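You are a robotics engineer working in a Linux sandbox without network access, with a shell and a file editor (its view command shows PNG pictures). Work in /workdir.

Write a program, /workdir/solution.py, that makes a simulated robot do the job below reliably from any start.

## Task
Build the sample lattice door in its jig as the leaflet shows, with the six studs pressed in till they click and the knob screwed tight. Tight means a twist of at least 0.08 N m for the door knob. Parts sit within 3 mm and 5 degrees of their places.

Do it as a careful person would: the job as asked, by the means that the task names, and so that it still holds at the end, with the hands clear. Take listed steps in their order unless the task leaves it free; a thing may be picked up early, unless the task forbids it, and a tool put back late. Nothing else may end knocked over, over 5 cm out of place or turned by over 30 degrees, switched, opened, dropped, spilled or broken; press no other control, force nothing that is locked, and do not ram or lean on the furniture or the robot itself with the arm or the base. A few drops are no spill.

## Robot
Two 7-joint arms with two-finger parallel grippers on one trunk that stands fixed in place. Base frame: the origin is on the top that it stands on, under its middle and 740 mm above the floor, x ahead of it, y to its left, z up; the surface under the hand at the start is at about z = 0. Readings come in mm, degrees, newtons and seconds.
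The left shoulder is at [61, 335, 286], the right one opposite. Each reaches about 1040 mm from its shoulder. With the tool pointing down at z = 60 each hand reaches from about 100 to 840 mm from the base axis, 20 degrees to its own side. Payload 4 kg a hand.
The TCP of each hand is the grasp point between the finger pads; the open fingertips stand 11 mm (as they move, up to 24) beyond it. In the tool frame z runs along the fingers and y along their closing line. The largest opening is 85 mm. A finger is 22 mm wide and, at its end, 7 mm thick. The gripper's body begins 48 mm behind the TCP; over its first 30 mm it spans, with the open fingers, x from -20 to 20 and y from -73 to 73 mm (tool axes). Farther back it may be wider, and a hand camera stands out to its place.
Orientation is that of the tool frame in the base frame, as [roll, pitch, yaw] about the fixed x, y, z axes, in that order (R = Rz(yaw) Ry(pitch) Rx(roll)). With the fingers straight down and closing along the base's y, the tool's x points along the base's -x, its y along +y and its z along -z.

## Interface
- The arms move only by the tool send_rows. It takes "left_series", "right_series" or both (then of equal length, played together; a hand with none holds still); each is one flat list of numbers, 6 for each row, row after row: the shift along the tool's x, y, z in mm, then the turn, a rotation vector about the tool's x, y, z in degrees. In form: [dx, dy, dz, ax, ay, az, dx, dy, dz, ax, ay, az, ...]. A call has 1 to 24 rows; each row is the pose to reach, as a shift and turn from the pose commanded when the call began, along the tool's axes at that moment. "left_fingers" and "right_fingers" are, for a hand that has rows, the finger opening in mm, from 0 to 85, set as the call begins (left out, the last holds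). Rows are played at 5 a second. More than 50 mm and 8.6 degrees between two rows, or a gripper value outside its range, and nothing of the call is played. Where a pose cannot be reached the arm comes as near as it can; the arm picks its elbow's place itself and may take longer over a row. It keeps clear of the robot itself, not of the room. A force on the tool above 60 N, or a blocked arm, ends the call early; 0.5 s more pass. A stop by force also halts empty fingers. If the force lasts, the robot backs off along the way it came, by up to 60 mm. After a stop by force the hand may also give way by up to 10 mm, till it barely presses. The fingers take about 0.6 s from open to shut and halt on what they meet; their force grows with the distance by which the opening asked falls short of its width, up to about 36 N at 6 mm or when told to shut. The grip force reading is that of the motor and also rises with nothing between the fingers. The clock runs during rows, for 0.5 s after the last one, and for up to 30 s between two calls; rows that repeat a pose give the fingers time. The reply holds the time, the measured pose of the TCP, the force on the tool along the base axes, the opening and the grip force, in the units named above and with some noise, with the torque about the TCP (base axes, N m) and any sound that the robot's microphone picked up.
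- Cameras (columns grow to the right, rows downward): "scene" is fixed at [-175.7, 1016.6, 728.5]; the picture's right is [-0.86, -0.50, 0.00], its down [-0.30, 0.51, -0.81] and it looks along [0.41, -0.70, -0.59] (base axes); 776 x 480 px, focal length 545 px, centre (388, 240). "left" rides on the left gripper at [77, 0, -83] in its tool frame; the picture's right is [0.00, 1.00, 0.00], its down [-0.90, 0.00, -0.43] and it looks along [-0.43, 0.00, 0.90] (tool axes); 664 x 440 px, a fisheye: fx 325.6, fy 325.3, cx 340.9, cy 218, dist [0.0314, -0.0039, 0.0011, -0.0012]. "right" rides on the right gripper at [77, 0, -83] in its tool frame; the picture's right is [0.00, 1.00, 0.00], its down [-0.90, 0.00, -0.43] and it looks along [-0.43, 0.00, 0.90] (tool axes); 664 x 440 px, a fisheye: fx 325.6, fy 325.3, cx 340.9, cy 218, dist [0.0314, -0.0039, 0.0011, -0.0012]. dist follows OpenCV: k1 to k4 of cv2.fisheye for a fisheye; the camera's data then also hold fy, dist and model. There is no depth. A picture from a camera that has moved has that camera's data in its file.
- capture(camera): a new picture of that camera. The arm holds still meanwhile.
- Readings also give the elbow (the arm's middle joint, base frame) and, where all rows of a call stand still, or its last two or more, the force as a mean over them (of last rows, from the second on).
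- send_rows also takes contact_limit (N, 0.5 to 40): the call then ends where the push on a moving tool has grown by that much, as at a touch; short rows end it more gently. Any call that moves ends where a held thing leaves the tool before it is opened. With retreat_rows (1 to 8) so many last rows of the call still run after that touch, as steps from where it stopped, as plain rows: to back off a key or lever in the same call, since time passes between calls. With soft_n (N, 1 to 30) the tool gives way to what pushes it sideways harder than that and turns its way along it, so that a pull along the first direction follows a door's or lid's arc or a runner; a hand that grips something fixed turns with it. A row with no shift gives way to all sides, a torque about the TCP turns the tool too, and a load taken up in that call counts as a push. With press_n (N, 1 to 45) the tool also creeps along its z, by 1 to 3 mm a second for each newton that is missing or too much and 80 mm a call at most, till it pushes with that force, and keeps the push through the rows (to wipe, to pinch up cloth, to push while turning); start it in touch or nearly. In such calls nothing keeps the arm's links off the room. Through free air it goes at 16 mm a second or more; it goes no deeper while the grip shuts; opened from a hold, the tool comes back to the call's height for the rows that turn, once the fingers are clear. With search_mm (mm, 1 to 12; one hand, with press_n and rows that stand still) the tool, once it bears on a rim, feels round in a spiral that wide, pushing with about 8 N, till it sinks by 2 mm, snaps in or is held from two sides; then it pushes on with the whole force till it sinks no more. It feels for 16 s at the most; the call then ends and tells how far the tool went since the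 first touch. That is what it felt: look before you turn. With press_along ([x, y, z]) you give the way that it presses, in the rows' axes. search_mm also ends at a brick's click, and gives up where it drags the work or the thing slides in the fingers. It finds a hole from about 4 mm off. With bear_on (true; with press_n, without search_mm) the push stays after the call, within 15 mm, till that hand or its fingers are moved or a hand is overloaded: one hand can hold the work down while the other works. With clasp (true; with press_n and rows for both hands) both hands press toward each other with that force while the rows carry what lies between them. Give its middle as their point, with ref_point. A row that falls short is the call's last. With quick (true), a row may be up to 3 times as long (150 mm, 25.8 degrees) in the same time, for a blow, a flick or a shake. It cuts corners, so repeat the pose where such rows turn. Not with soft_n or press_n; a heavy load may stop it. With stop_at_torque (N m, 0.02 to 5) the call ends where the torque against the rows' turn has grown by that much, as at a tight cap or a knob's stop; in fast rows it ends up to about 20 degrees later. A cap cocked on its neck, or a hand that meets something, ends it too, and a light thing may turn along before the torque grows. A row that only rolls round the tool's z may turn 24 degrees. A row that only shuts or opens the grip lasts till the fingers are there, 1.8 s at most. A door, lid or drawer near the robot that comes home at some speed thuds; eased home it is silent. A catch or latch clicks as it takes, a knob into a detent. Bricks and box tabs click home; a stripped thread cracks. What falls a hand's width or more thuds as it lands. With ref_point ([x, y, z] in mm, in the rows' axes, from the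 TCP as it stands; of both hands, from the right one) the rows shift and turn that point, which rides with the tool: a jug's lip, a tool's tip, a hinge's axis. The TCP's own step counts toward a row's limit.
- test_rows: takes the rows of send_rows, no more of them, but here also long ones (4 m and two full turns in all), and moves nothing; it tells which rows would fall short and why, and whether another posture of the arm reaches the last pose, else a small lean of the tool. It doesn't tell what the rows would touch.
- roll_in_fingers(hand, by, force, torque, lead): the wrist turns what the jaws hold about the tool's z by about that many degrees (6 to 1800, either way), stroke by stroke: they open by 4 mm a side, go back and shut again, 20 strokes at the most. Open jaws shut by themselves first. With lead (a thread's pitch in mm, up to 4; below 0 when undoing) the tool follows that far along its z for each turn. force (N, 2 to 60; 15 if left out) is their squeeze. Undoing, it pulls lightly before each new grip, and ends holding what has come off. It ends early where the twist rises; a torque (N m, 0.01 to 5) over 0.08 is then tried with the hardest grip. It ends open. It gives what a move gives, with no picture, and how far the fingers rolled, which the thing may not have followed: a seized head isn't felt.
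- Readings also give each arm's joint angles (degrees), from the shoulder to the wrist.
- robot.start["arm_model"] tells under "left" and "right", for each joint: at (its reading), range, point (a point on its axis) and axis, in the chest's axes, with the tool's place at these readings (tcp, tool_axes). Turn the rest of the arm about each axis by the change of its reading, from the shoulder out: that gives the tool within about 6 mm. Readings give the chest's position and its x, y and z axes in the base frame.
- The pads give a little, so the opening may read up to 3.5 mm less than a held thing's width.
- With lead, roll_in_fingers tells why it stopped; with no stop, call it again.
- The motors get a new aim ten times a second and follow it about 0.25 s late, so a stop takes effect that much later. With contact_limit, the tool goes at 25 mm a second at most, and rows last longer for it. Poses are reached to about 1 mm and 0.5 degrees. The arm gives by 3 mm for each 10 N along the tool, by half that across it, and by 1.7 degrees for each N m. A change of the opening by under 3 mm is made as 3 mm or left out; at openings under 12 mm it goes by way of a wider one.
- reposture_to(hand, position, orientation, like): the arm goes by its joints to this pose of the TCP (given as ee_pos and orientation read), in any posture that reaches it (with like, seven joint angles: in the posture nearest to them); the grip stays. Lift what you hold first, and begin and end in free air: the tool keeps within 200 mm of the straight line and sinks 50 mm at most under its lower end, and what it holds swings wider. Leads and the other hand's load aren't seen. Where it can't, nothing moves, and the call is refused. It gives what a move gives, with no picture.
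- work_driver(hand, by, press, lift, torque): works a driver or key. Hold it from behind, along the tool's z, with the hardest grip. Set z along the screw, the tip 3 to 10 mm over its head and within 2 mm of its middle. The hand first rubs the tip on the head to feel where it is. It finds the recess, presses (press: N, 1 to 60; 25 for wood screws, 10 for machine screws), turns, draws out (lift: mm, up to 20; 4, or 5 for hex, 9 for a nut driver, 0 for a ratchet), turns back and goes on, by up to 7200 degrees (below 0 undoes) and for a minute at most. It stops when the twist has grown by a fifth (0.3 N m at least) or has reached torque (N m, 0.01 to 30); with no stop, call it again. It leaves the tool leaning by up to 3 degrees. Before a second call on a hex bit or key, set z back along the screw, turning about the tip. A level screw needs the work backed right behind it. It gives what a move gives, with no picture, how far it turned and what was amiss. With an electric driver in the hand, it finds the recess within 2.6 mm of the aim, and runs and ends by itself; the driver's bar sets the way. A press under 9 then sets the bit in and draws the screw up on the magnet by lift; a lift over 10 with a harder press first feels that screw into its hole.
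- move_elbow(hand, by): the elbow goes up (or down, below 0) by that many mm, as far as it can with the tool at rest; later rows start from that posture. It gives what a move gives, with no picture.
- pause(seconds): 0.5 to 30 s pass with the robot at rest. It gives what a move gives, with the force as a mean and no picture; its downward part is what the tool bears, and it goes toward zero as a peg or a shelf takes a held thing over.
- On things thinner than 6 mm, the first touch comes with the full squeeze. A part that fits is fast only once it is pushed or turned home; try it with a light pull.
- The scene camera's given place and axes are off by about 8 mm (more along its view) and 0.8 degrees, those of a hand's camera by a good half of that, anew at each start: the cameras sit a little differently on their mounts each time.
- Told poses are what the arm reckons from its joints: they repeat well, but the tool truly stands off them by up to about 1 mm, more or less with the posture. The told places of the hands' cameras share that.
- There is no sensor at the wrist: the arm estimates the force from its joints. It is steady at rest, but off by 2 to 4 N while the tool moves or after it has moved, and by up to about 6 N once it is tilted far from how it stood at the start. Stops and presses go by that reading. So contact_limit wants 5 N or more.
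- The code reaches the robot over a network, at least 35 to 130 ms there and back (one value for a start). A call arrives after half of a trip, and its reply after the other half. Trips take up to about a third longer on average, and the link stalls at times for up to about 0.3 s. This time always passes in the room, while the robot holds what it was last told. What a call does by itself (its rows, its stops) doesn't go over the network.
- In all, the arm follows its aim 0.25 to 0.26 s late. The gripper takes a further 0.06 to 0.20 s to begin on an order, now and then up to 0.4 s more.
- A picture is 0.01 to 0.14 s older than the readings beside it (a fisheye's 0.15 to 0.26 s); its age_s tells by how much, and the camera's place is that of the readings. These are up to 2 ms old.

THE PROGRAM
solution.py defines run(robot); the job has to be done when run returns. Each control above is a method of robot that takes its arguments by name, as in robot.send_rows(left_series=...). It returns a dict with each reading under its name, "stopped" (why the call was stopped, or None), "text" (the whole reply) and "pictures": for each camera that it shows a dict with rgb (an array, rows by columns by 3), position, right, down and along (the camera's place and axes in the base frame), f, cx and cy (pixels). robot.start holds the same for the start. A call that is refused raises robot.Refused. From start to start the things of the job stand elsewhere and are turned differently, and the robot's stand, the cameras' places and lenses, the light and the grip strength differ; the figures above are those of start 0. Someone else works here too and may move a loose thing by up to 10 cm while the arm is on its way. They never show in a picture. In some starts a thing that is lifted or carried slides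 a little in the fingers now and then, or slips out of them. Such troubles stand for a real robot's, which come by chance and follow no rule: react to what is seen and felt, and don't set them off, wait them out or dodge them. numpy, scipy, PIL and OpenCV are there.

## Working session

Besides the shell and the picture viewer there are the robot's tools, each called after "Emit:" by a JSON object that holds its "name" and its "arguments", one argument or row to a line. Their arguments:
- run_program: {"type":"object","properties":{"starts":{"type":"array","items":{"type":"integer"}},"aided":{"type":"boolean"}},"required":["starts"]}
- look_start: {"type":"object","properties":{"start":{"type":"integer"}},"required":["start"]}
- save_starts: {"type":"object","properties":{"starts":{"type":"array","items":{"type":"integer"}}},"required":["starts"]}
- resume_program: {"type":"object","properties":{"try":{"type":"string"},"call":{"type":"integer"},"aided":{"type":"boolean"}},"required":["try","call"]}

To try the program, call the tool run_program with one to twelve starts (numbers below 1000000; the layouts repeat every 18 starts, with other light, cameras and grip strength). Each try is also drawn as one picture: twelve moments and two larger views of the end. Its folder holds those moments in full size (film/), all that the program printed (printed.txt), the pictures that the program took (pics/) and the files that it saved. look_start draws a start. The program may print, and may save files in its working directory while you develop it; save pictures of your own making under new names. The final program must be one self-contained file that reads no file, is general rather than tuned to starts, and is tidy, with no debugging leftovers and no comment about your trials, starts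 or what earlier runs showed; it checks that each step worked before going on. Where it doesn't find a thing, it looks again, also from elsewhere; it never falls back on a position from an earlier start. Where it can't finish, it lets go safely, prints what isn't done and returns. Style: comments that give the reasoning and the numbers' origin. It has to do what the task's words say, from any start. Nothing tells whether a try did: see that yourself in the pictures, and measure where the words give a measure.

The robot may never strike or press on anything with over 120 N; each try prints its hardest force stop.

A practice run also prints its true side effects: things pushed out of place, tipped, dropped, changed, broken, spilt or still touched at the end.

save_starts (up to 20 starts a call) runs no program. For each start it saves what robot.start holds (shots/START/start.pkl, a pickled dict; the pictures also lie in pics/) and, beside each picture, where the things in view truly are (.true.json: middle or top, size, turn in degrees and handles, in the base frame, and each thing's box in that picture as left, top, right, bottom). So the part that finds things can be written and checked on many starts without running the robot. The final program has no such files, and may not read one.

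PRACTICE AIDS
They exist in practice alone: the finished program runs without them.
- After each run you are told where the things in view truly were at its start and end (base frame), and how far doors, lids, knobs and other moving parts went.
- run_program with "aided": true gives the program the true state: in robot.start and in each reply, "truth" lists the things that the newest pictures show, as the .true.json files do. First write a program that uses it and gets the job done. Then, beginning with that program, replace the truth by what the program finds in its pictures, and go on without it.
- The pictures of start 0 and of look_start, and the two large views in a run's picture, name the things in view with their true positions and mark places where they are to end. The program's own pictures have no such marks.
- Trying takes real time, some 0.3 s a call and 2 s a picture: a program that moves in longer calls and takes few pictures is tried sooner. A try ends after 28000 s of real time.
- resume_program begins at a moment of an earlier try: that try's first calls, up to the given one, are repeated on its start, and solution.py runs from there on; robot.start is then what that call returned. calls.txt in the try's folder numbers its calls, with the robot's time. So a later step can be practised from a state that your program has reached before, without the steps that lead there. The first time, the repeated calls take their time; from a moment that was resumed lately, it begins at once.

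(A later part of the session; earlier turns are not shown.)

```bash
cd /workdir && wc -l src/*.py && cat src/a_geometry.py src/b_shapes.py
```

```text
    94 src/a_geometry.py
   205 src/b_shapes.py
   284 src/c_sight.py
   235 src/d_finding.py
    96 src/e_solids.py
   247 src/f_arms.py
   292 src/g_bench.py
   234 src/h_planning.py
   359 src/i_job.py
   249 src/j_job.py
  2295 total
import collections
import contextlib
import copy
import functools
import itertools
import math

import cv2
import numpy as np
from scipy.spatial.transform import Rotation

HANDS = ("left", "right")


# ---------------------------------------------------------------------------
# Poses: 4x4 matrices, in mm and degrees
# ---------------------------------------------------------------------------

def at(x=0.0, y=0.0, z=0.0):
    pose = np.eye(4)
    pose[:3, 3] = x, y, z
    return pose


def about(axis, degrees):
    c, s = math.cos(math.radians(degrees)), math.sin(math.radians(degrees))
    i, j = (axis + 1) % 3, (axis + 2) % 3
    pose = np.eye(4)
    pose[i, i], pose[i, j], pose[j, i], pose[j, j] = c, -s, s, c
    return pose


def rx(degrees):
    return about(0, degrees)


def ry(degrees):
    return about(1, degrees)


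def rz(degrees):
    return about(2, degrees)


def flat(x, y, yaw, z=0.0):
    return at(x, y, z) @ rz(yaw)


def raised(pose, height):
    return at(z=height) @ pose


def yaw_of(pose):
    return math.degrees(math.atan2(pose[1, 0], pose[0, 0]))


def inverse(pose):
    back = np.eye(4)
    back[:3, :3] = pose[:3, :3].T
    back[:3, 3] = -pose[:3, :3].T @ pose[:3, 3]
    return back


def apply(pose, points):
    return np.asarray(points, float) @ pose[:3, :3].T + pose[:3, 3]


def step_between(start, end):
    """Shift and rotation vector from one pose to another, in the first one's axes."""
    change = inverse(start) @ end
    return np.r_[change[:3, 3], Rotation.from_matrix(change[:3, :3]).as_rotvec(degrees=True)]


def stepped(pose, step):
    change = at(*step[:3])
    change[:3, :3] = Rotation.from_rotvec(step[3:], degrees=True).as_matrix()
    return pose @ change


def length(vectors):
    return np.linalg.norm(vectors, axis=-1)


def unit(vectors):
    return vectors / np.maximum(length(vectors), 1e-9)[..., None]


def grid_of(*axes):
    """All combinations of the given values, one to a row."""
    return np.stack(np.meshgrid(*axes, indexing="ij"), -1).reshape(-1, len(axes)).astype(float)


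DOWN = rx(180)  # fingers down, the camera's side of the hand toward +x


# ---------------------------------------------------------------------------
# Shapes of the things
# ---------------------------------------------------------------------------

class Blocks:
    """A union of boxes (x0, x1, y0, y1, z0, z1), with round holes (x, y, z) in its top faces."""

    def __init__(self, boxes, holes=(), pitch=2.5):
        self.boxes = np.sort(np.array(boxes, float).reshape(-1, 3, 2), axis=2)
        self.holes = np.array(holes, float).reshape(-1, 3)
        axes, points, tangents = np.eye(3), [], []
        for box, axis, side_i, side_j in itertools.product(self.boxes, range(3), (0, 1), (0, 1)):
            i, j = (axis + 1) % 3, (axis + 2) % 3
            span = box[axis, 1] - box[axis, 0] - 2
            count = max(1, int(span / pitch))
            edge = np.zeros((count, 3))
            edge[:, axis] = box[axis, 0] + 1 + (np.arange(count) + 0.5) / count * span
            edge[:, i], edge[:, j] = box[i, side_i], box[j, side_j]
            # A real edge has material in one of the four quarters round it, or in three.
            filled = sum(self.contains(edge + 0.2 * (a * axes[i] + b * axes[j])).astype(int)
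                         for a in (-1, 1) for b in (-1, 1))
            points += list(edge[filled % 2 == 1])
            tangents += [axes[axis]] * int((filled % 2).sum())
        for hole, angle in itertools.product(self.holes, np.arange(12) * math.pi / 6):
            points.append(hole + HOLE_RADIUS * np.array([math.cos(angle), math.sin(angle), 0]))
            tangents.append([-math.sin(angle), math.cos(angle), 0])
        points, first = np.unique(np.round(points, 2), axis=0, return_index=True)
        self.points, self.tangents = points, np.array(tangents)[first]

    def contains(self, points):
        points = points[:, None]
        return ((points > self.boxes[..., 0]) & (points < self.boxes[..., 1])).all(2).any(1)

    def outline(self, eye):
        seen = ~self.hides(self.points, eye)
        return self.points[seen], self.tangents[seen]

    def hides(self, points, eye, margin=-0.05):
        way = unit(eye - points)[:, None]
        way = np.where(np.abs(way) < 1e-9, 1e-9, way)
        near = (self.boxes[..., 0] - margin - points[:, None]) / way
        far = (self.boxes[..., 1] + margin - points[:, None]) / way
        enter, leave = np.minimum(near, far).max(2), np.maximum(near, far).min(2)
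        return ((leave > enter) & (leave > 0)).any(1)


class Turned:
    """A solid of revolution about the z of the frame `axis`, with a profile (radius, z) from the bottom up."""

    def __init__(self, profile, boxes, axis=at()):
        self.profile, self.axis = np.array(profile, float), axis
        self.boxes = np.sort(np.array(boxes, float).reshape(-1, 3, 2), axis=2)

    def contains(self, points, margin=0.0):
        radii, heights = self.profile.T
        limit = np.interp(points[..., 2], heights + 1e-6 * np.arange(len(heights)), radii)
        return ((np.hypot(points[..., 0], points[..., 1]) < limit + margin)
                & (points[..., 2] > heights[0] - margin) & (points[..., 2] < heights[-1] + margin))

    def outline(self, eye):
        """The silhouette: where the line of sight grazes a flank or a rim."""
        eye = apply(inverse(self.axis), eye)
        bearing, distance = math.atan2(eye[1], eye[0]), max(math.hypot(eye[0], eye[1]), 1e-6)
        points, tangents = [], []
        for start, end in zip(self.profile, self.profile[1:]):
            along = unit(end - start)
            cosine = (start[0] - along[0] / (along[1] + 1e-9) * (start[1] - eye[2])) / distance
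            if abs(cosine) < 1:
                count = max(1, int(length(end - start) / 1.2))
                for k, side in itertools.product(range(count), (-1, 1)):
                    r, z = start + (end - start) * (k + 0.5) / count
                    angle = bearing + side * math.acos(cosine)
                    points.append((r * math.cos(angle), r * math.sin(angle), z))
                    tangents.append((along[0] * math.cos(angle), along[0] * math.sin(angle), along[1]))
        for r, z in self.profile[self.profile[:, 0] > 0]:
            for angle in np.linspace(0, 2 * math.pi, int(4 * r) + 4, endpoint=False):
                points.append((r * math.cos(angle), r * math.sin(angle), z))
                tangents.append((-math.sin(angle), math.cos(angle), 0))
        points, tangents = np.array(points), np.array(tangents)
        sight = points[:, None] + unit(eye - points)[:, None] * np.arange(-30, 30, 0.4)[:, None]
        grazing = ~self.contains(sight, -0.08).any(1)
        points, tangents, sight = points[grazing], tangents[grazing], sight[grazing]
        # All tangents get the same sense round the silhouette, so that inside and outside are known.
        beside = 0.6 * unit(np.cross(eye - points, tangents))[:, None]
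        wrong = self.contains(sight + beside).sum(1) < self.contains(sight - beside).sum(1)
        return apply(self.axis, points), np.where(wrong[:, None], -tangents, tangents) @ self.axis[:3, :3].T

    def hides(self, points, eye, margin=-0.05):
        points, eye = apply(inverse(self.axis), points), apply(inverse(self.axis), eye)
        way = unit(eye - points)
        nearest = ((np.array([0, 0, self.profile[:, 1].mean()]) - points) * way).sum(1)
        reach = np.maximum(nearest[:, None] + np.arange(-20, 20, 1.0), 0)
        return self.contains(points[:, None] + way[:, None] * reach[..., None], margin).any(1)


def between(start, end, centres, width):
    """The stretches that remain of start..end when notches of that width are cut out."""
    ends = [start] + [centre + side * width / 2 for centre in centres for side in (-1, 1)] + [end]
    return list(zip(ends[::2], ends[1::2]))


# All sizes below were measured on the parts with the hand cameras.  The door's frame has its origin
# in the middle of the jig, x toward the head rail and y toward the hinge stile.  Each part's frame
# lies in the middle of its underside, with x along its length.
HOLE_RADIUS = 2.7
BOARD_TOP = 12.0
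LAP_FLOOR = 10.0  # laps, pockets and ledges all lie at half the frame's thickness
FRAME_TOP = 20.0
STILE_Y = 71.0
RAIL_X = (-156.0, -45.0, 156.0)  # kick, lock and head rail
BAR_Y = (-20.0, 20.0)
BAR_X = (12.25, 55.5, 98.75)
PANEL_X, LATTICE_X = -100.5, 55.5
PIN_X, PIN_Y, PIN_TOP = -6.0, -2.8, 31.0
STUD_SHANK, STUD_HEAD = 16.2, 12.0
STUD_AXIS = at(z=7) @ ry(90)  # a stud's frame is that of a lying one, with x from the shank to the head
KNOB_AXIS = at(z=12) @ ry(90) @ at(z=-14.5)  # likewise for a knob that has fallen over


def jig_shape():
    boxes = [(-190, 190, -100, 100, 0, BOARD_TOP),
             (-128, -73, -56.7, 56.7, 11, 16), (-15, 126.2, -56.7, 56.7, 11, 16)]  # the white pads
    for s in (-1, 1):  # the fences
        boxes += [(s * 170.3, s * 185, -82.5, 82.5, 11, 15),
                  (-130.5, -69.5, s * 85.3, s * 99.5, 11, 15), (29.5, 90.5, s * 85.3, s * 99.5, 11, 15)]
    return Blocks(boxes, pitch=4)


def stile_shape(inner):
    """inner: the side (+1 or -1 along y) that has the pockets for the short bars."""
    boxes = [(-170, 170, -14, 14, 0, LAP_FLOOR), (-141.7, -59.4, -14, 14, 1, FRAME_TOP),
             (-30.5, 141.7, -14 * inner, 7.2 * inner, 1, FRAME_TOP)]
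    boxes += [(a, b, -14, 14, 1, FRAME_TOP) for a, b in between(-30.5, 141.7, BAR_X, 10.8)]
    if inner > 0:
        boxes.append((PIN_X - 2, PIN_X + 2, PIN_Y - 2, PIN_Y + 2, 1, PIN_TOP))
    return Blocks(boxes, [(x, 0, LAP_FLOOR) for x in RAIL_X])


def rail_shape(right_side, left_side):
    """Each long side (-y, +y) is "plain" or takes the "muntin" (with the panels' ledge) or the "bars"."""
    boxes = [(-56.8, 56.8, -14, 14, 0, LAP_FLOOR), (-85, 85, -7.2, 7.2, LAP_FLOOR, FRAME_TOP)]
    for s, kind in ((-1, right_side), (1, left_side)):
        centres, width = {"plain": ((), 0), "muntin": ((0,), 16.4), "bars": (BAR_Y, 10.8)}[kind]
        boxes += [(a, b, 0, s * 14, LAP_FLOOR, FRAME_TOP) for a, b in between(-85, 85, centres, width)]
        if kind == "muntin":
            boxes.append((-56.8, 56.8, 0, s * 19, 0, LAP_FLOOR))
    return Blocks(boxes, [(s * STILE_Y, 0, FRAME_TOP) for s in (-1, 1)])


SHAPES = {
    "hinge stile": stile_shape(-1),
    "lock stile": stile_shape(1),
    "kick rail": rail_shape("muntin", "plain"),
    "lock rail": rail_shape("bars", "muntin"),
    "head rail": rail_shape("plain", "bars"),
    "muntin": Blocks([(-47.7, 47.7, -8, 8, 0, 12)]),
    "panel": Blocks([(-41, 41, -24, 24, 0, 6), (-31.8, 31.8, -14.8, 14.8, 1, 17)]),
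    "long bar": Blocks([(-93, 93, -5, 5, 0, 5.6)] + [
        (a, b, -5, 5, 1, 12) for a, b in between(-93, 93, (-43.25, 0, 43.25), 11.2)], pitch=2),
    "short bar": Blocks([(-63.6, 63.6, -5, 5, 5.6, 12)] + [
        (a, b, -5, 5, 0, 11) for a, b in between(-63.6, 63.6, BAR_Y, 11)], pitch=2),
    "stud": Turned([(0, -STUD_SHANK), (1.4, -STUD_SHANK), (2.8, -13.5), (2.8, 0), (6.8, 0), (6.8, 7), (6, 9.8),
                    (3.5, 11.5), (0, STUD_HEAD)],
                   [(-STUD_SHANK, 0, -2.8, 2.8, 4.2, 9.8), (0, STUD_HEAD, -6.8, 6.8, 0, 13.8)], STUD_AXIS),
    "knob": Turned([(0, 0), (6, 0), (6, 14.5), (12, 14.5), (12, 24.5), (10, 26.8), (5.5, 28.5), (0, 29)],
                   [(-6, 6, -6, 6, 0, 14.5), (-12, 12, -12, 12, 14.5, 29)]),
    # The studs' empty rack is no part of the door, but it lies among the parts and resembles them.
    "rack": Blocks([(-111, 111, -16, 16, 0, 20)]),
    "jig": jig_shape(),
    "leaflet": Blocks([(-210, 210, 0, 0.5, 0, 297)], pitch=6),  # an A3 sheet on a stand
}


def bounds(shape):
    return shape.boxes.min((0, 2)), shape.boxes.max((0, 2))


@functools.lru_cache(None)
def shape_of(kind, roll):
    """The shape of a thing that has rolled over by that angle, again with its frame in its underside."""
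    shape = SHAPES[kind]
    if not roll:
        return shape
    ends = apply(rx(roll), bounds(shape))
    pose = KNOB_AXIS if kind == "knob" else at(0, -ends[:, 1].mean(), -ends[:, 2].min()) @ rx(roll)
    boxes = apply(pose, shape.boxes.transpose(0, 2, 1)).transpose(0, 2, 1)
    return Turned(shape.profile, boxes, pose) if kind == "knob" else Blocks(boxes, pitch=2)


def fingertip(opening):
    """How far the fingertips stand beyond the TCP: they swing forward as they close (found by touch)."""
    return float(np.interp(opening, (0, 14, 28, 45, 65, 85), (24.8, 25.0, 24.4, 22.6, 18.6, 11.7)))


def finger_boxes(opening):
    """Both fingers with their linkages, as boxes in the tool frame (one hand seen by the other's camera)."""
    y, tip = opening / 2, fingertip(opening)
    one = np.array([(-11, 11, y, y + 7, tip - 38, tip),
                    (-8, 8, y + 6, y + 13.5, tip - 38, tip - 9),
                    (-14, 14, y, y + 28, tip - 56, tip - 33),
                    (-20, 20, y + 2, y + 14, -60, tip - 40),
                    (-19, 19, y + 12, 64 + y / 3.5, -72, tip - 56),
                    (-38, 38, 0, 40, -100, -72)])
    return np.vstack([one, one * (1, 1, -1, -1, 1, 1)])
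```

```bash
cd /workdir && cat src/c_sight.py src/d_finding.py
```

```text
# ---------------------------------------------------------------------------
# Pictures, and fitting shapes to the edges in them
# ---------------------------------------------------------------------------

CAMERA_IN_TOOL = at(77, 0, -83) @ ry(-25.5) @ rz(90)  # as the task gives it


class Frame:
    """A pose that a fit may correct."""

    def __init__(self, pose, spread=(0,) * 6):
        self.expect(pose, spread)

    def expect(self, pose, spread):
        """spread: how far the truth may lie from this pose, along and about the frame's own axes."""
        self.pose, self.expected, self.spread = pose, pose, np.array(spread, float)


class Thing(Frame):
    def __init__(self, kind, pose, spread=(0,) * 6, roll=0):
        super().__init__(pose, spread)
        self.kind, self.roll = kind, roll

    def moved(self, pose):
        return Thing(self.kind, pose, self.spread, self.roll)

    @property
    def shape(self):
        return shape_of(self.kind, self.roll)

    @property
    def place(self):
        return self.pose[:3, 3]

    @property
    def corners(self):
        return apply(self.pose, grid_of(*zip(*bounds(self.shape))))

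    def hides(self, points, eye, margin):
        back = inverse(self.pose)
        return self.shape.hides(apply(back, points), apply(back, eye), margin)


def camera_pose(data):
    pose = at(*data["position"])
    u, _, vt = np.linalg.svd(np.array([data["right"], data["down"], data["along"]], float).T)
    pose[:3, :3] = u @ vt
    return pose


class Picture:
    """A hand camera's picture.  mount: the Frame that corrects the camera's told place on the hand."""

    def __init__(self, data, mount, opening):
        self.rgb = np.asarray(data["rgb"], np.uint8)
        self.focal = np.array([data["f"], data["fy"]], float)
        self.centre = np.array([data["cx"], data["cy"]], float)
        self.distortion = list(data["dist"])
        self.told = camera_pose(data)
        self.mount = mount
        # The arm stands off its told pose by up to 1 mm, differently in each posture.
        self.slack = Frame(at(), (0.5, 0.5, 0.5, 0.1, 0.1, 0.1))
        self.usable = self.without_fingers(opening)

    @property
    def pose(self):
        return self.told @ self.slack.pose @ self.mount.pose

    @property
    def eye(self):
        return self.pose[:3, 3]

    def project(self, points, pose=None):
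        x, y, z = np.moveaxis(apply(inverse(self.pose if pose is None else pose), points), -1, 0)
        radius = np.hypot(x, y) + 1e-9
        angle = np.minimum(np.arctan2(radius, z), 1.5)
        scale = angle * np.polyval(self.distortion[3::-1] + [1], angle * angle) / radius
        return self.centre + self.focal * np.stack([x * scale, y * scale], -1)

    def without_fingers(self, opening):
        """A mask that leaves out the picture's rim, the lens's dark corners and the hand's own fingers."""
        rows, columns = np.indices(self.rgb.shape[:2])
        mask = (np.hypot(columns - self.centre[0], rows - self.centre[1]) < 335).astype(np.uint8)
        mask[:2] = mask[-2:] = mask[:, :2] = mask[:, -2:] = 0
        for box in finger_boxes(opening):
            corners = grid_of(*(np.linspace(low, high, 4) for low, high in box.reshape(3, 2)))
            pixels = self.project(corners, CAMERA_IN_TOOL @ self.mount.pose)
            cv2.fillConvexPoly(mask, cv2.convexHull(np.round(pixels).astype(np.int32)), 0)
        return cv2.erode(mask, np.ones((7, 7), np.uint8))

    def sample(self, image, pixels, interpolation=cv2.INTER_LINEAR):
        """The image's values at a two-dimensional array of pixels."""
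        pixels = np.clip(pixels, -9, 3000).astype(np.float32)
        return cv2.remap(image, pixels[..., 0], pixels[..., 1], interpolation)

    def slopes(self):
        """Per pixel the colour gradient's tensor (xx, xy, yy) and the gradient of yellowness."""
        image = cv2.GaussianBlur(self.rgb.astype(np.float32), (0, 0), 0.7)
        image = np.dstack([image, 200 * yellowness(image)])
        dx, dy = (cv2.Sobel(image, cv2.CV_32F, *order) / 8 for order in ((1, 0), (0, 1)))
        products = [(a[..., :3] * b[..., :3]).sum(2) for a, b in ((dx, dx), (dx, dy), (dy, dy))]
        return np.dstack(products) * self.usable[..., None], np.dstack([dx[..., 3], dy[..., 3]]) * self.usable[..., None]

    def colours(self):
        """Per pixel how surely it is not the green bench (0 to 1), and how much redder and yellower it is."""
        image = cv2.GaussianBlur(self.rgb.astype(np.float32), (0, 0), 0.8)
        logs = np.log(image + 6)
        tint = logs[..., :2] - logs[..., 1:]
        lit = (self.usable > 0) & (image[..., 1] > 35)
        # The colour cast differs by camera and across a picture; the greenest pixels are the bench's.
        tint -= np.median(tint[lit & (tint[..., 0] <= np.percentile(tint[lit, 0], 12))], 0)
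        for _ in range(2):
            bench = (lit & (length(tint) < 0.1)).astype(np.float32)[..., None]
            sums = cv2.blur(cv2.blur(np.dstack([tint * bench, bench]), (91, 91)), (91, 91))
            tint -= sums[..., :2] / (sums[..., 2:] + 0.02)
        # The bench's own mottling reaches 0.07; where red is clipped, the tint tells nothing.
        covered = np.clip((np.hypot(tint[..., 0], 0.7 * tint[..., 1]) - 0.07) / 0.08, 0, 1)
        return np.dstack([np.maximum(covered, image[..., 0] > 245), tint]).astype(np.float32)

    def shows(self, pixels):
        inside = ((pixels >= 0) & (pixels <= np.array(self.usable.shape[::-1]) - 1)).all(-1)
        index = np.round(pixels * inside[..., None]).astype(int)
        return inside & (self.usable[index[..., 1], index[..., 0]] > 0)


def yellowness(colours):
    """0 for grey and about so for the bench, 0.4 for the light wood, 0.8 for brass."""
    return 1 - 3 * (colours[..., 2] + 4) / (colours.sum(-1) + 12)


def may_hide(other, thing, eye):
    """A quick test by the two things' bounds as seen from above the eye's foot."""
    a, b = ((c[:, :2] - eye[:2]) / np.maximum(eye[2] - c[:, 2:], 1) for c in (other.corners, thing.corners))
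    return bool((a.min(0) < b.max(0)).all() and (b.min(0) < a.max(0)).all())


class Edges:
    """The edges that a thing should show in a picture, and the contrast found across each of them."""

    PITCH = 0.5  # pixels between the samples across an edge

    def __init__(self, picture, thing, others):
        self.picture, self.thing = picture, thing
        eye = picture.eye
        local, tangents = thing.shape.outline(apply(inverse(thing.pose), eye))
        points = apply(thing.pose, local)
        pixels = picture.project(points)
        along = picture.project(points + tangents @ thing.pose[:3, :3].T) - pixels
        # Under half a pixel to the millimetre an edge is too far off, or seen too much end on.
        keep = picture.shows(pixels) & (length(along) > 0.5)
        for other in others:
            if other is not thing and keep.any() and may_hide(other, thing, eye):
                keep[keep] = ~other.hides(points[keep], eye, -0.6)
        self.local, self.points, self.pixels = local[keep], points[keep], pixels[keep]
        self.lengthwise = (np.abs(tangents[keep, 0]) > 0.9) & isinstance(thing.shape, Blocks)
        self.along = unit(along[keep])
        self.across = self.along[:, ::-1] * (1, -1)
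        self.count = len(self.local)
        if self.count:
            # How far each sample moves across its edge for a millimetre along each base axis.
            self.gradient = np.stack([((picture.project(self.points + axis) - self.pixels) * self.across).sum(1)
                                      for axis in np.eye(3)], 1)

    def support(self, pixels, chosen=slice(None)):
        """0 to 1 for each sample: how clearly the picture has an edge of that direction at those pixels."""
        x, y = self.across[chosen].T
        if isinstance(self.thing.shape, Turned):
            dx, dy = np.moveaxis(self.picture.sample(self.picture.slopes[1], pixels), -1, 0)
            across, along = np.maximum(dx * x + dy * y, 0), np.abs(dx * y - dy * x)
        else:
            xx, xy, yy = np.moveaxis(self.picture.sample(self.picture.slopes[0], pixels), -1, 0)
            square = np.maximum(xx * x * x + 2 * xy * x * y + yy * y * y, 0)
            across, along = np.sqrt(square), np.sqrt(np.maximum(xx + yy - square, 0))
        clear = np.maximum(across - along, 0)
        return clear / (clear + 8)

    def contrast(self, offsets):
        picture = self.picture
        wider = offsets[0] - 0.75 + self.PITCH * np.arange(len(offsets) + 3)
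        line = self.pixels[:, None] + self.across[:, None] * wider[:, None]
        image = picture.rgb.astype(np.float32)
        colours = sum(picture.sample(image, line + k * self.along[:, None], cv2.INTER_CUBIC)
                      for k in (-1.5, 0, 1.5)) / 3
        if isinstance(self.thing.shape, Turned):
            # Highlights make strong edges inside a brass thing; its lack of blue marks the true outline.
            change = np.maximum(colours[:, :-3, 2] - colours[:, 3:, 2], 0) * 1.5
        else:
            change = length(colours[:, 3:] - colours[:, :-3])
        shown = picture.shows(line)
        return change / 1.5 * shown[:, 3:] * shown[:, :-3]

    def jacobian(self, pose):
        """Pixels across the edge for each mm and degree by which the thing moves in this frame."""
        turning = np.cross(self.points - pose[:3, 3], self.gradient) * math.pi / 180
        return np.hstack([self.gradient @ pose[:3, :3], turning @ pose[:3, :3]])

    def found(self, reach):
        """For each sample the offset of the edge that the picture shows, and how much to trust it."""
        offsets = np.arange(-reach, reach + 0.1, self.PITCH)
        c = self.contrast(offsets)
        peaks = (c[:, 1:-1] >= c[:, 2:]) & (c[:, 1:-1] > c[:, :-2])
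        merit = peaks * c[:, 1:-1] * np.exp(-(offsets[1:-1] / reach) ** 2)
        best, rows = merit.argmax(1) + 1, np.arange(self.count)
        before, peak, after = c[rows, best - 1], c[rows, best], c[rows, best + 1]
        offset = offsets[best] + self.PITCH / 2 * (before - after) / np.minimum(before - 2 * peak + after, -1e-6)
        # Two parallel edges within the blur of each other can't be told apart.
        apart = self.pixels[:, None] - self.pixels
        gap = np.abs((apart * self.across[:, None]).sum(2))
        crowded = ((gap > 0.8) & (gap < 3) & (np.abs((apart * self.along[:, None]).sum(2)) < 4)
                   & (np.abs(self.along @ self.along.T) > 0.9)).any(1)
        trust = np.clip((peak - 4) / 10, 0, 1) * (merit.max(1) > 0) * np.where(crowded, 0.1, 1)
        return np.clip(offset, -reach, reach), trust


def edges_of(pictures, things, others):
    sets = (Edges(picture, thing, others) for picture in pictures for thing in things)
    return [edges for edges in sets if edges.count >= 4]


def search(pictures, thing, others, ranges):
    """Try a grid of poses within the ranges (along and about the thing's axes) and take the best."""
    sets = edges_of(pictures, [thing], others)
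    if not sets:
        return
    # Grid steps of about two pixels, which is the width of an edge; coarser if that is too many.
    speed = np.max([np.percentile(np.abs(edges.jacobian(thing.pose)), 90, axis=0) for edges in sets], 0)
    counts = np.abs(ranges) * speed / 2
    while np.prod(2 * np.ceil(counts) + 1) > 6000:
        counts *= 0.9
    steps = grid_of(*(np.linspace(-r, r, 2 * n + 1) if n else [0] for r, n in zip(ranges, np.ceil(counts).astype(int))))
    turns = Rotation.from_rotvec(steps[:, 3:], degrees=True).as_matrix()
    score = np.zeros(len(steps))
    for edges in sets:
        chosen = slice(None, None, 1 + edges.count // 160)
        moved = np.einsum("hij,nj->hni", turns, edges.local[chosen]) + steps[:, None, :3]
        pixels = edges.picture.project(moved, inverse(thing.pose) @ edges.picture.pose)
        score += edges.support(pixels, chosen).sum(1) * chosen.step
    far = length(steps / np.maximum(ranges, 1e-6))
    thing.pose = stepped(thing.pose, steps[np.argmax(score * (1 - 0.03 * far))])


def agreement(pictures, thing, others):
    """How well the pictures bear the thing out where it is believed to be: (0 to 1, weight of evidence)."""
    sets = edges_of(pictures, [thing], others)
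    if sum(edges.count for edges in sets) < 15:
        return 0.0, 0.0
    values = np.concatenate([
        edges.support(edges.pixels + edges.across * np.array([-0.7, 0, 0.7])[:, None, None]).max(0) for edges in sets])
    # Wood grain passes for an edge along a part, so the edges across it count for more.
    lengthwise = np.concatenate([edges.lengthwise for edges in sets])
    crosswise = values[~lengthwise]
    quality = math.sqrt(values.mean() * crosswise.mean()) if len(crosswise) > 5 else 0.8 * values.mean()
    return quality, (crosswise - 0.4).sum() + 0.4 * (values[lengthwise] - 0.5).sum()


def refine(pictures, things, free, others=(), reaches=(4, 3, 2, 2)):
    """Robust least squares: move the free frames (things, mounts, slacks) till the things' edges fit."""
    column = {frame: 6 * i + np.arange(6) for i, frame in enumerate(free)}
    stiffness = 1 / np.maximum(np.concatenate([frame.spread for frame in free]), 1e-4) ** 2
    for reach in reaches:
        blocks = []
        for edges in edges_of(pictures, things, others):
            camera = -edges.jacobian(edges.picture.pose)
            slopes = {edges.thing: edges.jacobian(edges.thing.pose),
                      edges.picture.mount: camera, edges.picture.slack: camera}
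            frames = [frame for frame in slopes if frame in column]
            if frames:
                blocks.append((np.concatenate([column[frame] for frame in frames]),
                               np.hstack([slopes[frame] for frame in frames]), *edges.found(reach)))
        strain = np.concatenate([step_between(frame.pose, frame.expected) for frame in free])
        step = np.zeros(len(stiffness))
        for _ in range(6):
            normal, pull = np.diag(stiffness), stiffness * strain
            for index, jacobian, offset, trust in blocks:
                # Neighbouring samples share their errors, so each counts as if good to 1.5 pixels only.
                weight = trust / (1 + ((offset - jacobian @ step[index]) / (reach / 4)) ** 2) / 1.5 ** 2
                normal[np.ix_(index, index)] += (jacobian.T * weight) @ jacobian
                pull[index] += jacobian.T @ (weight * offset)
            step = np.linalg.solve(normal, pull)
        for frame in free:
            frame.pose = stepped(frame.pose, step[column[frame]])


# ---------------------------------------------------------------------------
# Finding things on the bench
# ---------------------------------------------------------------------------

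class Family:
    """Kinds of things with one outline (length, width) and one range of yellowness against the bench.

    turns: the ways round that this outline leaves open.  leeway: how far off the outline may place the thing.
    rolls: the faces that it may lie on after a fall.
    """

    def __init__(self, kinds, outline, yellow, turns=(0,), leeway=(6, 6, 0, 0, 0, 3), rolls=(0, 90, -90, 180)):
        self.kinds, self.outline, self.yellow = kinds, outline, yellow
        self.turns, self.leeway, self.rolls = turns, leeway, rolls


LIGHT, DARK, BRASS, ANY = (0.07, 0.6), (-0.2, 0.2), (0.17, 3), (-3, 3)
JIG_FAMILY = Family(("jig",), (380, 200), ANY)
# Large before small: a short part's outline also fits into a long one's.
FAMILIES = (
    Family(("hinge stile", "lock stile"), (340, 28), LIGHT, (0, 180)),
    Family(("rack",), (222, 32), LIGHT),
    Family(("kick rail", "lock rail", "head rail"), (170, 28), LIGHT, (0, 180)),
    Family(("panel",), (82, 48), DARK, leeway=(6, 6, 0, 0, 0, 5), rolls=(0,)),
    Family(("muntin",), (95, 16), LIGHT, leeway=(6, 5, 0, 0, 0, 4), rolls=(0, 90)),
    Family(("long bar",), (186, 10), DARK, leeway=(7, 4, 0, 0, 0, 2)),
    Family(("short bar",), (127, 10), DARK, leeway=(7, 4, 0, 0, 0, 3)),
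    Family(("stud",), (28, 10), BRASS, (0, 180), (7, 4, 0, 0, 0, 24), (0,)),
    Family(("knob",), (20, 20), BRASS, leeway=(10, 10, 0, 0, 0, 0), rolls=(0, 90)),
)
FAMILY_OF = {kind: family for family in FAMILIES for kind in family.kinds}
ON_BENCH = (5, 5, 0.3, 0.2, 0.1, 10)  # the spread of a thing that lies flat
PROPPED = (5, 5, 2, 4, 1.5, 10)  # and of one that lies on other things
LEAFLET_ON_STAND = at(z=6) @ rx(-30)
COLUMNS = np.array([(60, 330), (60, -330), (0, 0)])  # the arms' feet and the mast hide what lies behind them


def sharpness(picture, points):
    """How good a look the camera has at these points: near and steep is best."""
    sight = picture.eye - points
    quality = np.maximum(sight[..., 2], 0) / length(sight) ** 2 * 300
    for column in COLUMNS:
        to_column, way = column - points[..., :2], sight[..., :2]
        along = np.clip((to_column * way).sum(-1) / (length(way) ** 2 + 1e-6), 0, 1)
        quality = quality * (length(to_column - along[..., None] * way) > 47)
    return quality


def best_pictures(pictures, thing, count=3):
    def worth(picture):
        points = np.vstack([thing.corners, thing.place])
        return (picture.shows(picture.project(points)) * sharpness(picture, points) ** 0.5).mean()
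    return sorted(pictures, key=worth, reverse=True)[:count]


class TopView:
    """The pictures merged into one view from above, on a square round the given pose."""

    HEIGHT = 6.0  # every part has wood or brass at about this height

    def __init__(self, pictures, middle, half, cell):
        self.middle, self.cell = middle, cell
        ticks = np.arange(-half, half + cell / 2, cell)
        x, y = np.meshgrid(ticks, ticks)
        self.points = apply(middle, np.dstack([x, y, np.full_like(x, self.HEIGHT)]))
        sums, self.seen = np.zeros(x.shape + (4,), np.float32), np.zeros(x.shape)
        for picture in pictures:
            pixels = picture.project(self.points)
            colours = picture.sample(picture.colours, pixels)
            quality = picture.shows(pixels) * sharpness(picture, self.points)
            self.seen = np.maximum(self.seen, quality)
            # Bare bench is proof of an empty place, while anything else may only stand in the line of sight.
            weight = quality ** 4 * (4 - 3 * colours[..., 0])
            sums += weight[..., None] * np.dstack([colours, np.ones_like(weight)])
        self.covered, self.red, self.yellow = np.moveaxis(sums[..., :3] / (sums[..., 3:] + 1e-9), -1, 0)
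        self.covered[self.seen < 0.2] = 0.5

    def under(self, pose, outline):
        mask = np.zeros(self.seen.shape, np.uint8)
        corners = np.array([(-1, -1, 0), (1, -1, 0), (1, 1, 0), (-1, 1, 0)]) * (*outline, 0) / 2
        cells = apply(inverse(self.middle) @ pose, corners)[:, :2] / self.cell + len(mask) // 2
        return cv2.fillConvexPoly(mask, np.round(cells).astype(np.int32), 1) > 0

    def erase(self, thing):
        self.covered[self.under(thing.pose, 2 * np.abs(thing.shape.boxes[:, :2]).max((0, 2)) + 3)] = 0.15

    def proposals(self, family, count, allowed):
        """(score, pose) where the family's outline is filled and has bare bench round it, best first."""
        # A part may reach over onto the grey table, which is not green either, but less red than any wood.
        image = (self.covered * np.clip(0.4 + 2.5 * (self.red + self.yellow / 2), 0.5, 1)).astype(np.float32)
        image = self.covered.astype(np.float32) if family.yellow == ANY else image
        size, centre = len(image), len(image) // 2
        long, wide = (2 * round(side / self.cell / 2 - 0.5) + 1 for side in family.outline)
        rim = max(2, round(6 / self.cell))
        found = []
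        for angle in np.arange(0, 180, np.clip(500 / family.outline[0], 2.5, 15)):
            turned = cv2.warpAffine(image, cv2.getRotationMatrix2D((centre, centre), angle, 1), (size, size))
            score = cv2.blur(turned, (long, wide))
            for axis, (side, strip) in enumerate(((wide, (long, rim)), (long, (rim, wide)))):
                beside, away = cv2.blur(turned, strip), side // 2 + rim
                score -= (np.roll(beside, away, axis) + np.roll(beside, -away, axis)) / 4
            peaks = (score > 0.4) & (score >= cv2.dilate(score, np.ones((7, 7), np.uint8)))
            found += [(score[i, j], self.middle @ rz(angle) @ at((j - centre) * self.cell, (i - centre) * self.cell))
                      for i, j in np.argwhere(peaks)]
        poses, tried = [], []
        for score, pose in sorted(found, key=lambda entry: -entry[0])[:3000]:
            if len(poses) == count:
                break
            if not allowed(pose) or any((np.abs(apply(back, pose[:3, 3])[:2]) < np.add(family.outline, 8) / 2).all()
                                        for back in tried):
                continue
            tried.append(inverse(pose))
            inside = self.under(pose, np.subtract(family.outline, 3))
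            if family.yellow[0] < self.yellow[inside].mean() < family.yellow[1] and self.red[inside].mean() > 0.1:
                poses.append((score, pose))
                trace("   proposal", family.kinds[0], round(score, 2), pose[:2, 3], self.yellow[inside].mean())  # DBG
        return poses

    def leaflet_foot(self):
        """Roughly the middle of the leaflet's lower edge, which stands some 210 mm behind the jig's middle."""
        along = np.linspace(-200, 200, 41)
        inside = grid_of(along, (5, 12), (0,))
        outside = np.vstack([grid_of(along, (-6,), (0,)), grid_of((-218, 218), np.linspace(0, 20, 8), (0,))])

        def contrast(pose):
            cells = (apply(pose, points)[:, :2] / self.cell + len(self.seen) // 2 for points in (inside, outside))
            within, without = (self.covered[tuple(cell.astype(int).T[::-1])].mean() for cell in cells)
            return within - without

        places = grid_of(np.arange(-140, 141, 10), np.arange(160, 270, 5), np.arange(-12, 12.1, 1.5))
        return self.middle @ max((flat(*place) for place in places), key=contrast)


def fit_leaflet(pictures, foot):
    leaflet = Thing("leaflet", foot @ LEAFLET_ON_STAND, (15, 4, 3, 0.2, 0.6, 1))
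    search(pictures, leaflet, (), (24, 4, 0, 0, 0, 0))
    refine(pictures, [leaflet], [leaflet], (), (6, 4, 3, 2))
    return leaflet.pose


def settled(thing, ground):
    """The pose in which a level thing would come to rest on this ground: with its weight as low as it can be."""
    boxes, (low, high) = thing.shape.boxes, bounds(thing.shape)
    middle = np.average(boxes.mean(2), 0, np.diff(boxes)[..., 0].prod(1)) * (1, 0, 0)
    # 3 mm in from its edges, so that a thing which only touches another is not taken to lie on it.
    sole = grid_of(np.linspace(low[0] + 3, high[0] - 3, 25), np.linspace(low[1] + 3, high[1] - 3, 3), (0,))
    within = ((sole[:, None, :2] >= boxes[:, :2, 0]) & (sole[:, None, :2] <= boxes[:, :2, 1])).all(2)
    heights = ground.tops(apply(thing.pose, sole)) - np.where(within, boxes[:, 2, 0], np.inf).min(1)
    slopes = grid_of(np.linspace(-0.4, 0.4, 161), np.linspace(-0.4, 0.4, 9))
    middles = (heights - slopes @ (sole - middle)[:, :2].T).max(1)
    best = np.argmin(middles + length(slopes))
    pitch, roll = np.degrees(np.arctan(slopes[best]))
    return thing.pose @ at(*middle + (0, 0, middles[best])) @ ry(-pitch) @ rx(roll) @ at(*-middle)


def fitted(views, thing, others, leeway):
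    """The level thing fitted to the views: flat on the bench, or propped up by others if that agrees better."""
    search(views, thing, others, leeway)
    refine(views, [thing], [thing], others, (3, 2, 2))
    ground = solids_of(others)
    if settled(thing, ground)[2, 3] < 1:
        return thing
    propped = Thing(thing.kind, settled(thing.moved(thing.expected), ground), PROPPED, thing.roll)
    search(views, propped, others, leeway)
    propped.expect(settled(propped.moved(flat(*propped.place[:2], yaw_of(propped.pose))), ground), PROPPED)
    search(views, propped, others, (3, 2, 5, 6, 3, 1))
    refine(views, [propped], [propped], others, (3, 2, 2))
    return max(thing, propped, key=lambda fit: agreement(views, fit, others)[1])


def identify(pictures, family, pose, others, kinds=None, rolls=(0,)):
    """Fit each kind of the family near the pose, in each way that it may lie.

    Gives the best fit, its agreement, and its lead in evidence over any other kind or way round.
    """
    level, kinds, fits = flat(*pose[:2, 3], yaw_of(pose)), kinds or family.kinds, []
    views = best_pictures(pictures, Thing(kinds[0], level))
    for roll in rolls:
        guess = Thing(kinds[0], level, ON_BENCH, roll)
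        if isinstance(guess.shape, Turned):
            turns, leeway = (range(0, 360, 45), (8, 8, 0, 0, 0, 22)) if roll else (family.turns, family.leeway)
            fits += [fitted(views, guess.moved(level @ rz(turn)), others, leeway) for turn in turns]
            continue
        # Wooden parts of a family differ by a few pockets only.  At one and the same pose all else cancels out.
        guess = fitted(views, guess, others, family.leeway)
        for _ in range(2):
            variants = [Thing(kind, guess.pose @ rz(turn), guess.spread, roll) for kind in kinds for turn in family.turns]
            if len(variants) > 1:
                guess = max(variants, key=lambda fit: agreement(views, fit, others)[1])
                guess = guess.moved(guess.pose)
                refine(views, [guess], [guess], others, (3, 2))
        fits += variants
    # Where the evidence is even, a thing is more likely upright.
    ratings = sorted(((agreement(views, fit, others), fit) for fit in fits),
                     key=lambda rating: 3 * bool(rating[1].roll) - rating[0][1])
    trace("   fits", [(t.kind[:4], t.roll, round(e), round(float(q), 2)) for (q, e), t in ratings[:4]])  # DBG
    (quality, evidence), thing = ratings[0]
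    return thing, quality, evidence - ratings[1][0][1] if len(ratings) > 1 else math.inf


def likely_places(picture, lost, others, radius, count):
    """Level poses within the radius at which the picture has the lost thing's edges, even on top of other things."""
    # The edges of the things that are known are no sign of this one.
    known = np.zeros(picture.usable.shape, np.uint8)
    for edges in edges_of([picture], others, others):
        for pixel, along in zip(edges.pixels, edges.along):
            cv2.line(known, *(np.round(pixel + side * 3 * along).astype(int).tolist() for side in (-1, 1)), 1, 3)
    rest = copy.copy(picture)
    rest.slopes = tuple(slopes * (1 - known[..., None]) for slopes in picture.slopes)
    centre, (long, wide) = at(*lost.place[:2]), FAMILY_OF[lost.kind].outline
    view = TopView([picture], centre, radius + long, 2)
    tops, found = solids_of(others).tops(view.points), []
    for angle in np.arange(0, 360 if long < 30 else 180, np.clip(200 / long, 1.2, 15)):
        pose = centre @ rz(angle)
        shifts = apply(rz(angle), grid_of(*(np.arange(-radius, radius, max(1.6, side / 25)) for side in (long, wide)), (0,)))
        spine = shifts[:, None] + np.linspace(-0.4, 0.4, 7)[:, None] * long * pose[:3, 0]
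        cells = tuple(np.clip(spine[..., k] / 2 + len(tops) / 2, 0, len(tops) - 1).astype(int) for k in (1, 0))
        shifts[:, 2] = (tops[cells][:, :4].max(1) + tops[cells][:, 3:].max(1)) / 2
        shifts = shifts[(view.covered[cells].mean(1) > 0.6) & (length(shifts[:, :2]) < radius)]
        edges = Edges(rest, lost.moved(pose), ())
        for samples, keep in ((14, 150), (90, 3)) if len(shifts) and edges.count else ():
            chosen = slice(None, None, 1 + edges.count // samples)
            scores = np.concatenate([edges.support(rest.project(edges.points[chosen] + part[:, None]), chosen).mean(1)
                                     for part in np.array_split(shifts, 1 + len(shifts) // 20000)])
            best = np.argsort(-scores)[:keep]
            shifts = shifts[best]
            found += [(score, at(*shift) @ pose) for score, shift in zip(scores[best], shifts) if keep == 3]
    poses = []
    for _, pose in sorted(found, key=lambda entry: -entry[0]):
        steps = [np.abs(step_between(pose, other)) for other in poses]
        if len(poses) < count and not any(step[0] < 7 and step[1] < 4 and step[5] < 600 / long for step in steps):
            poses.append(pose)
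    return poses
```

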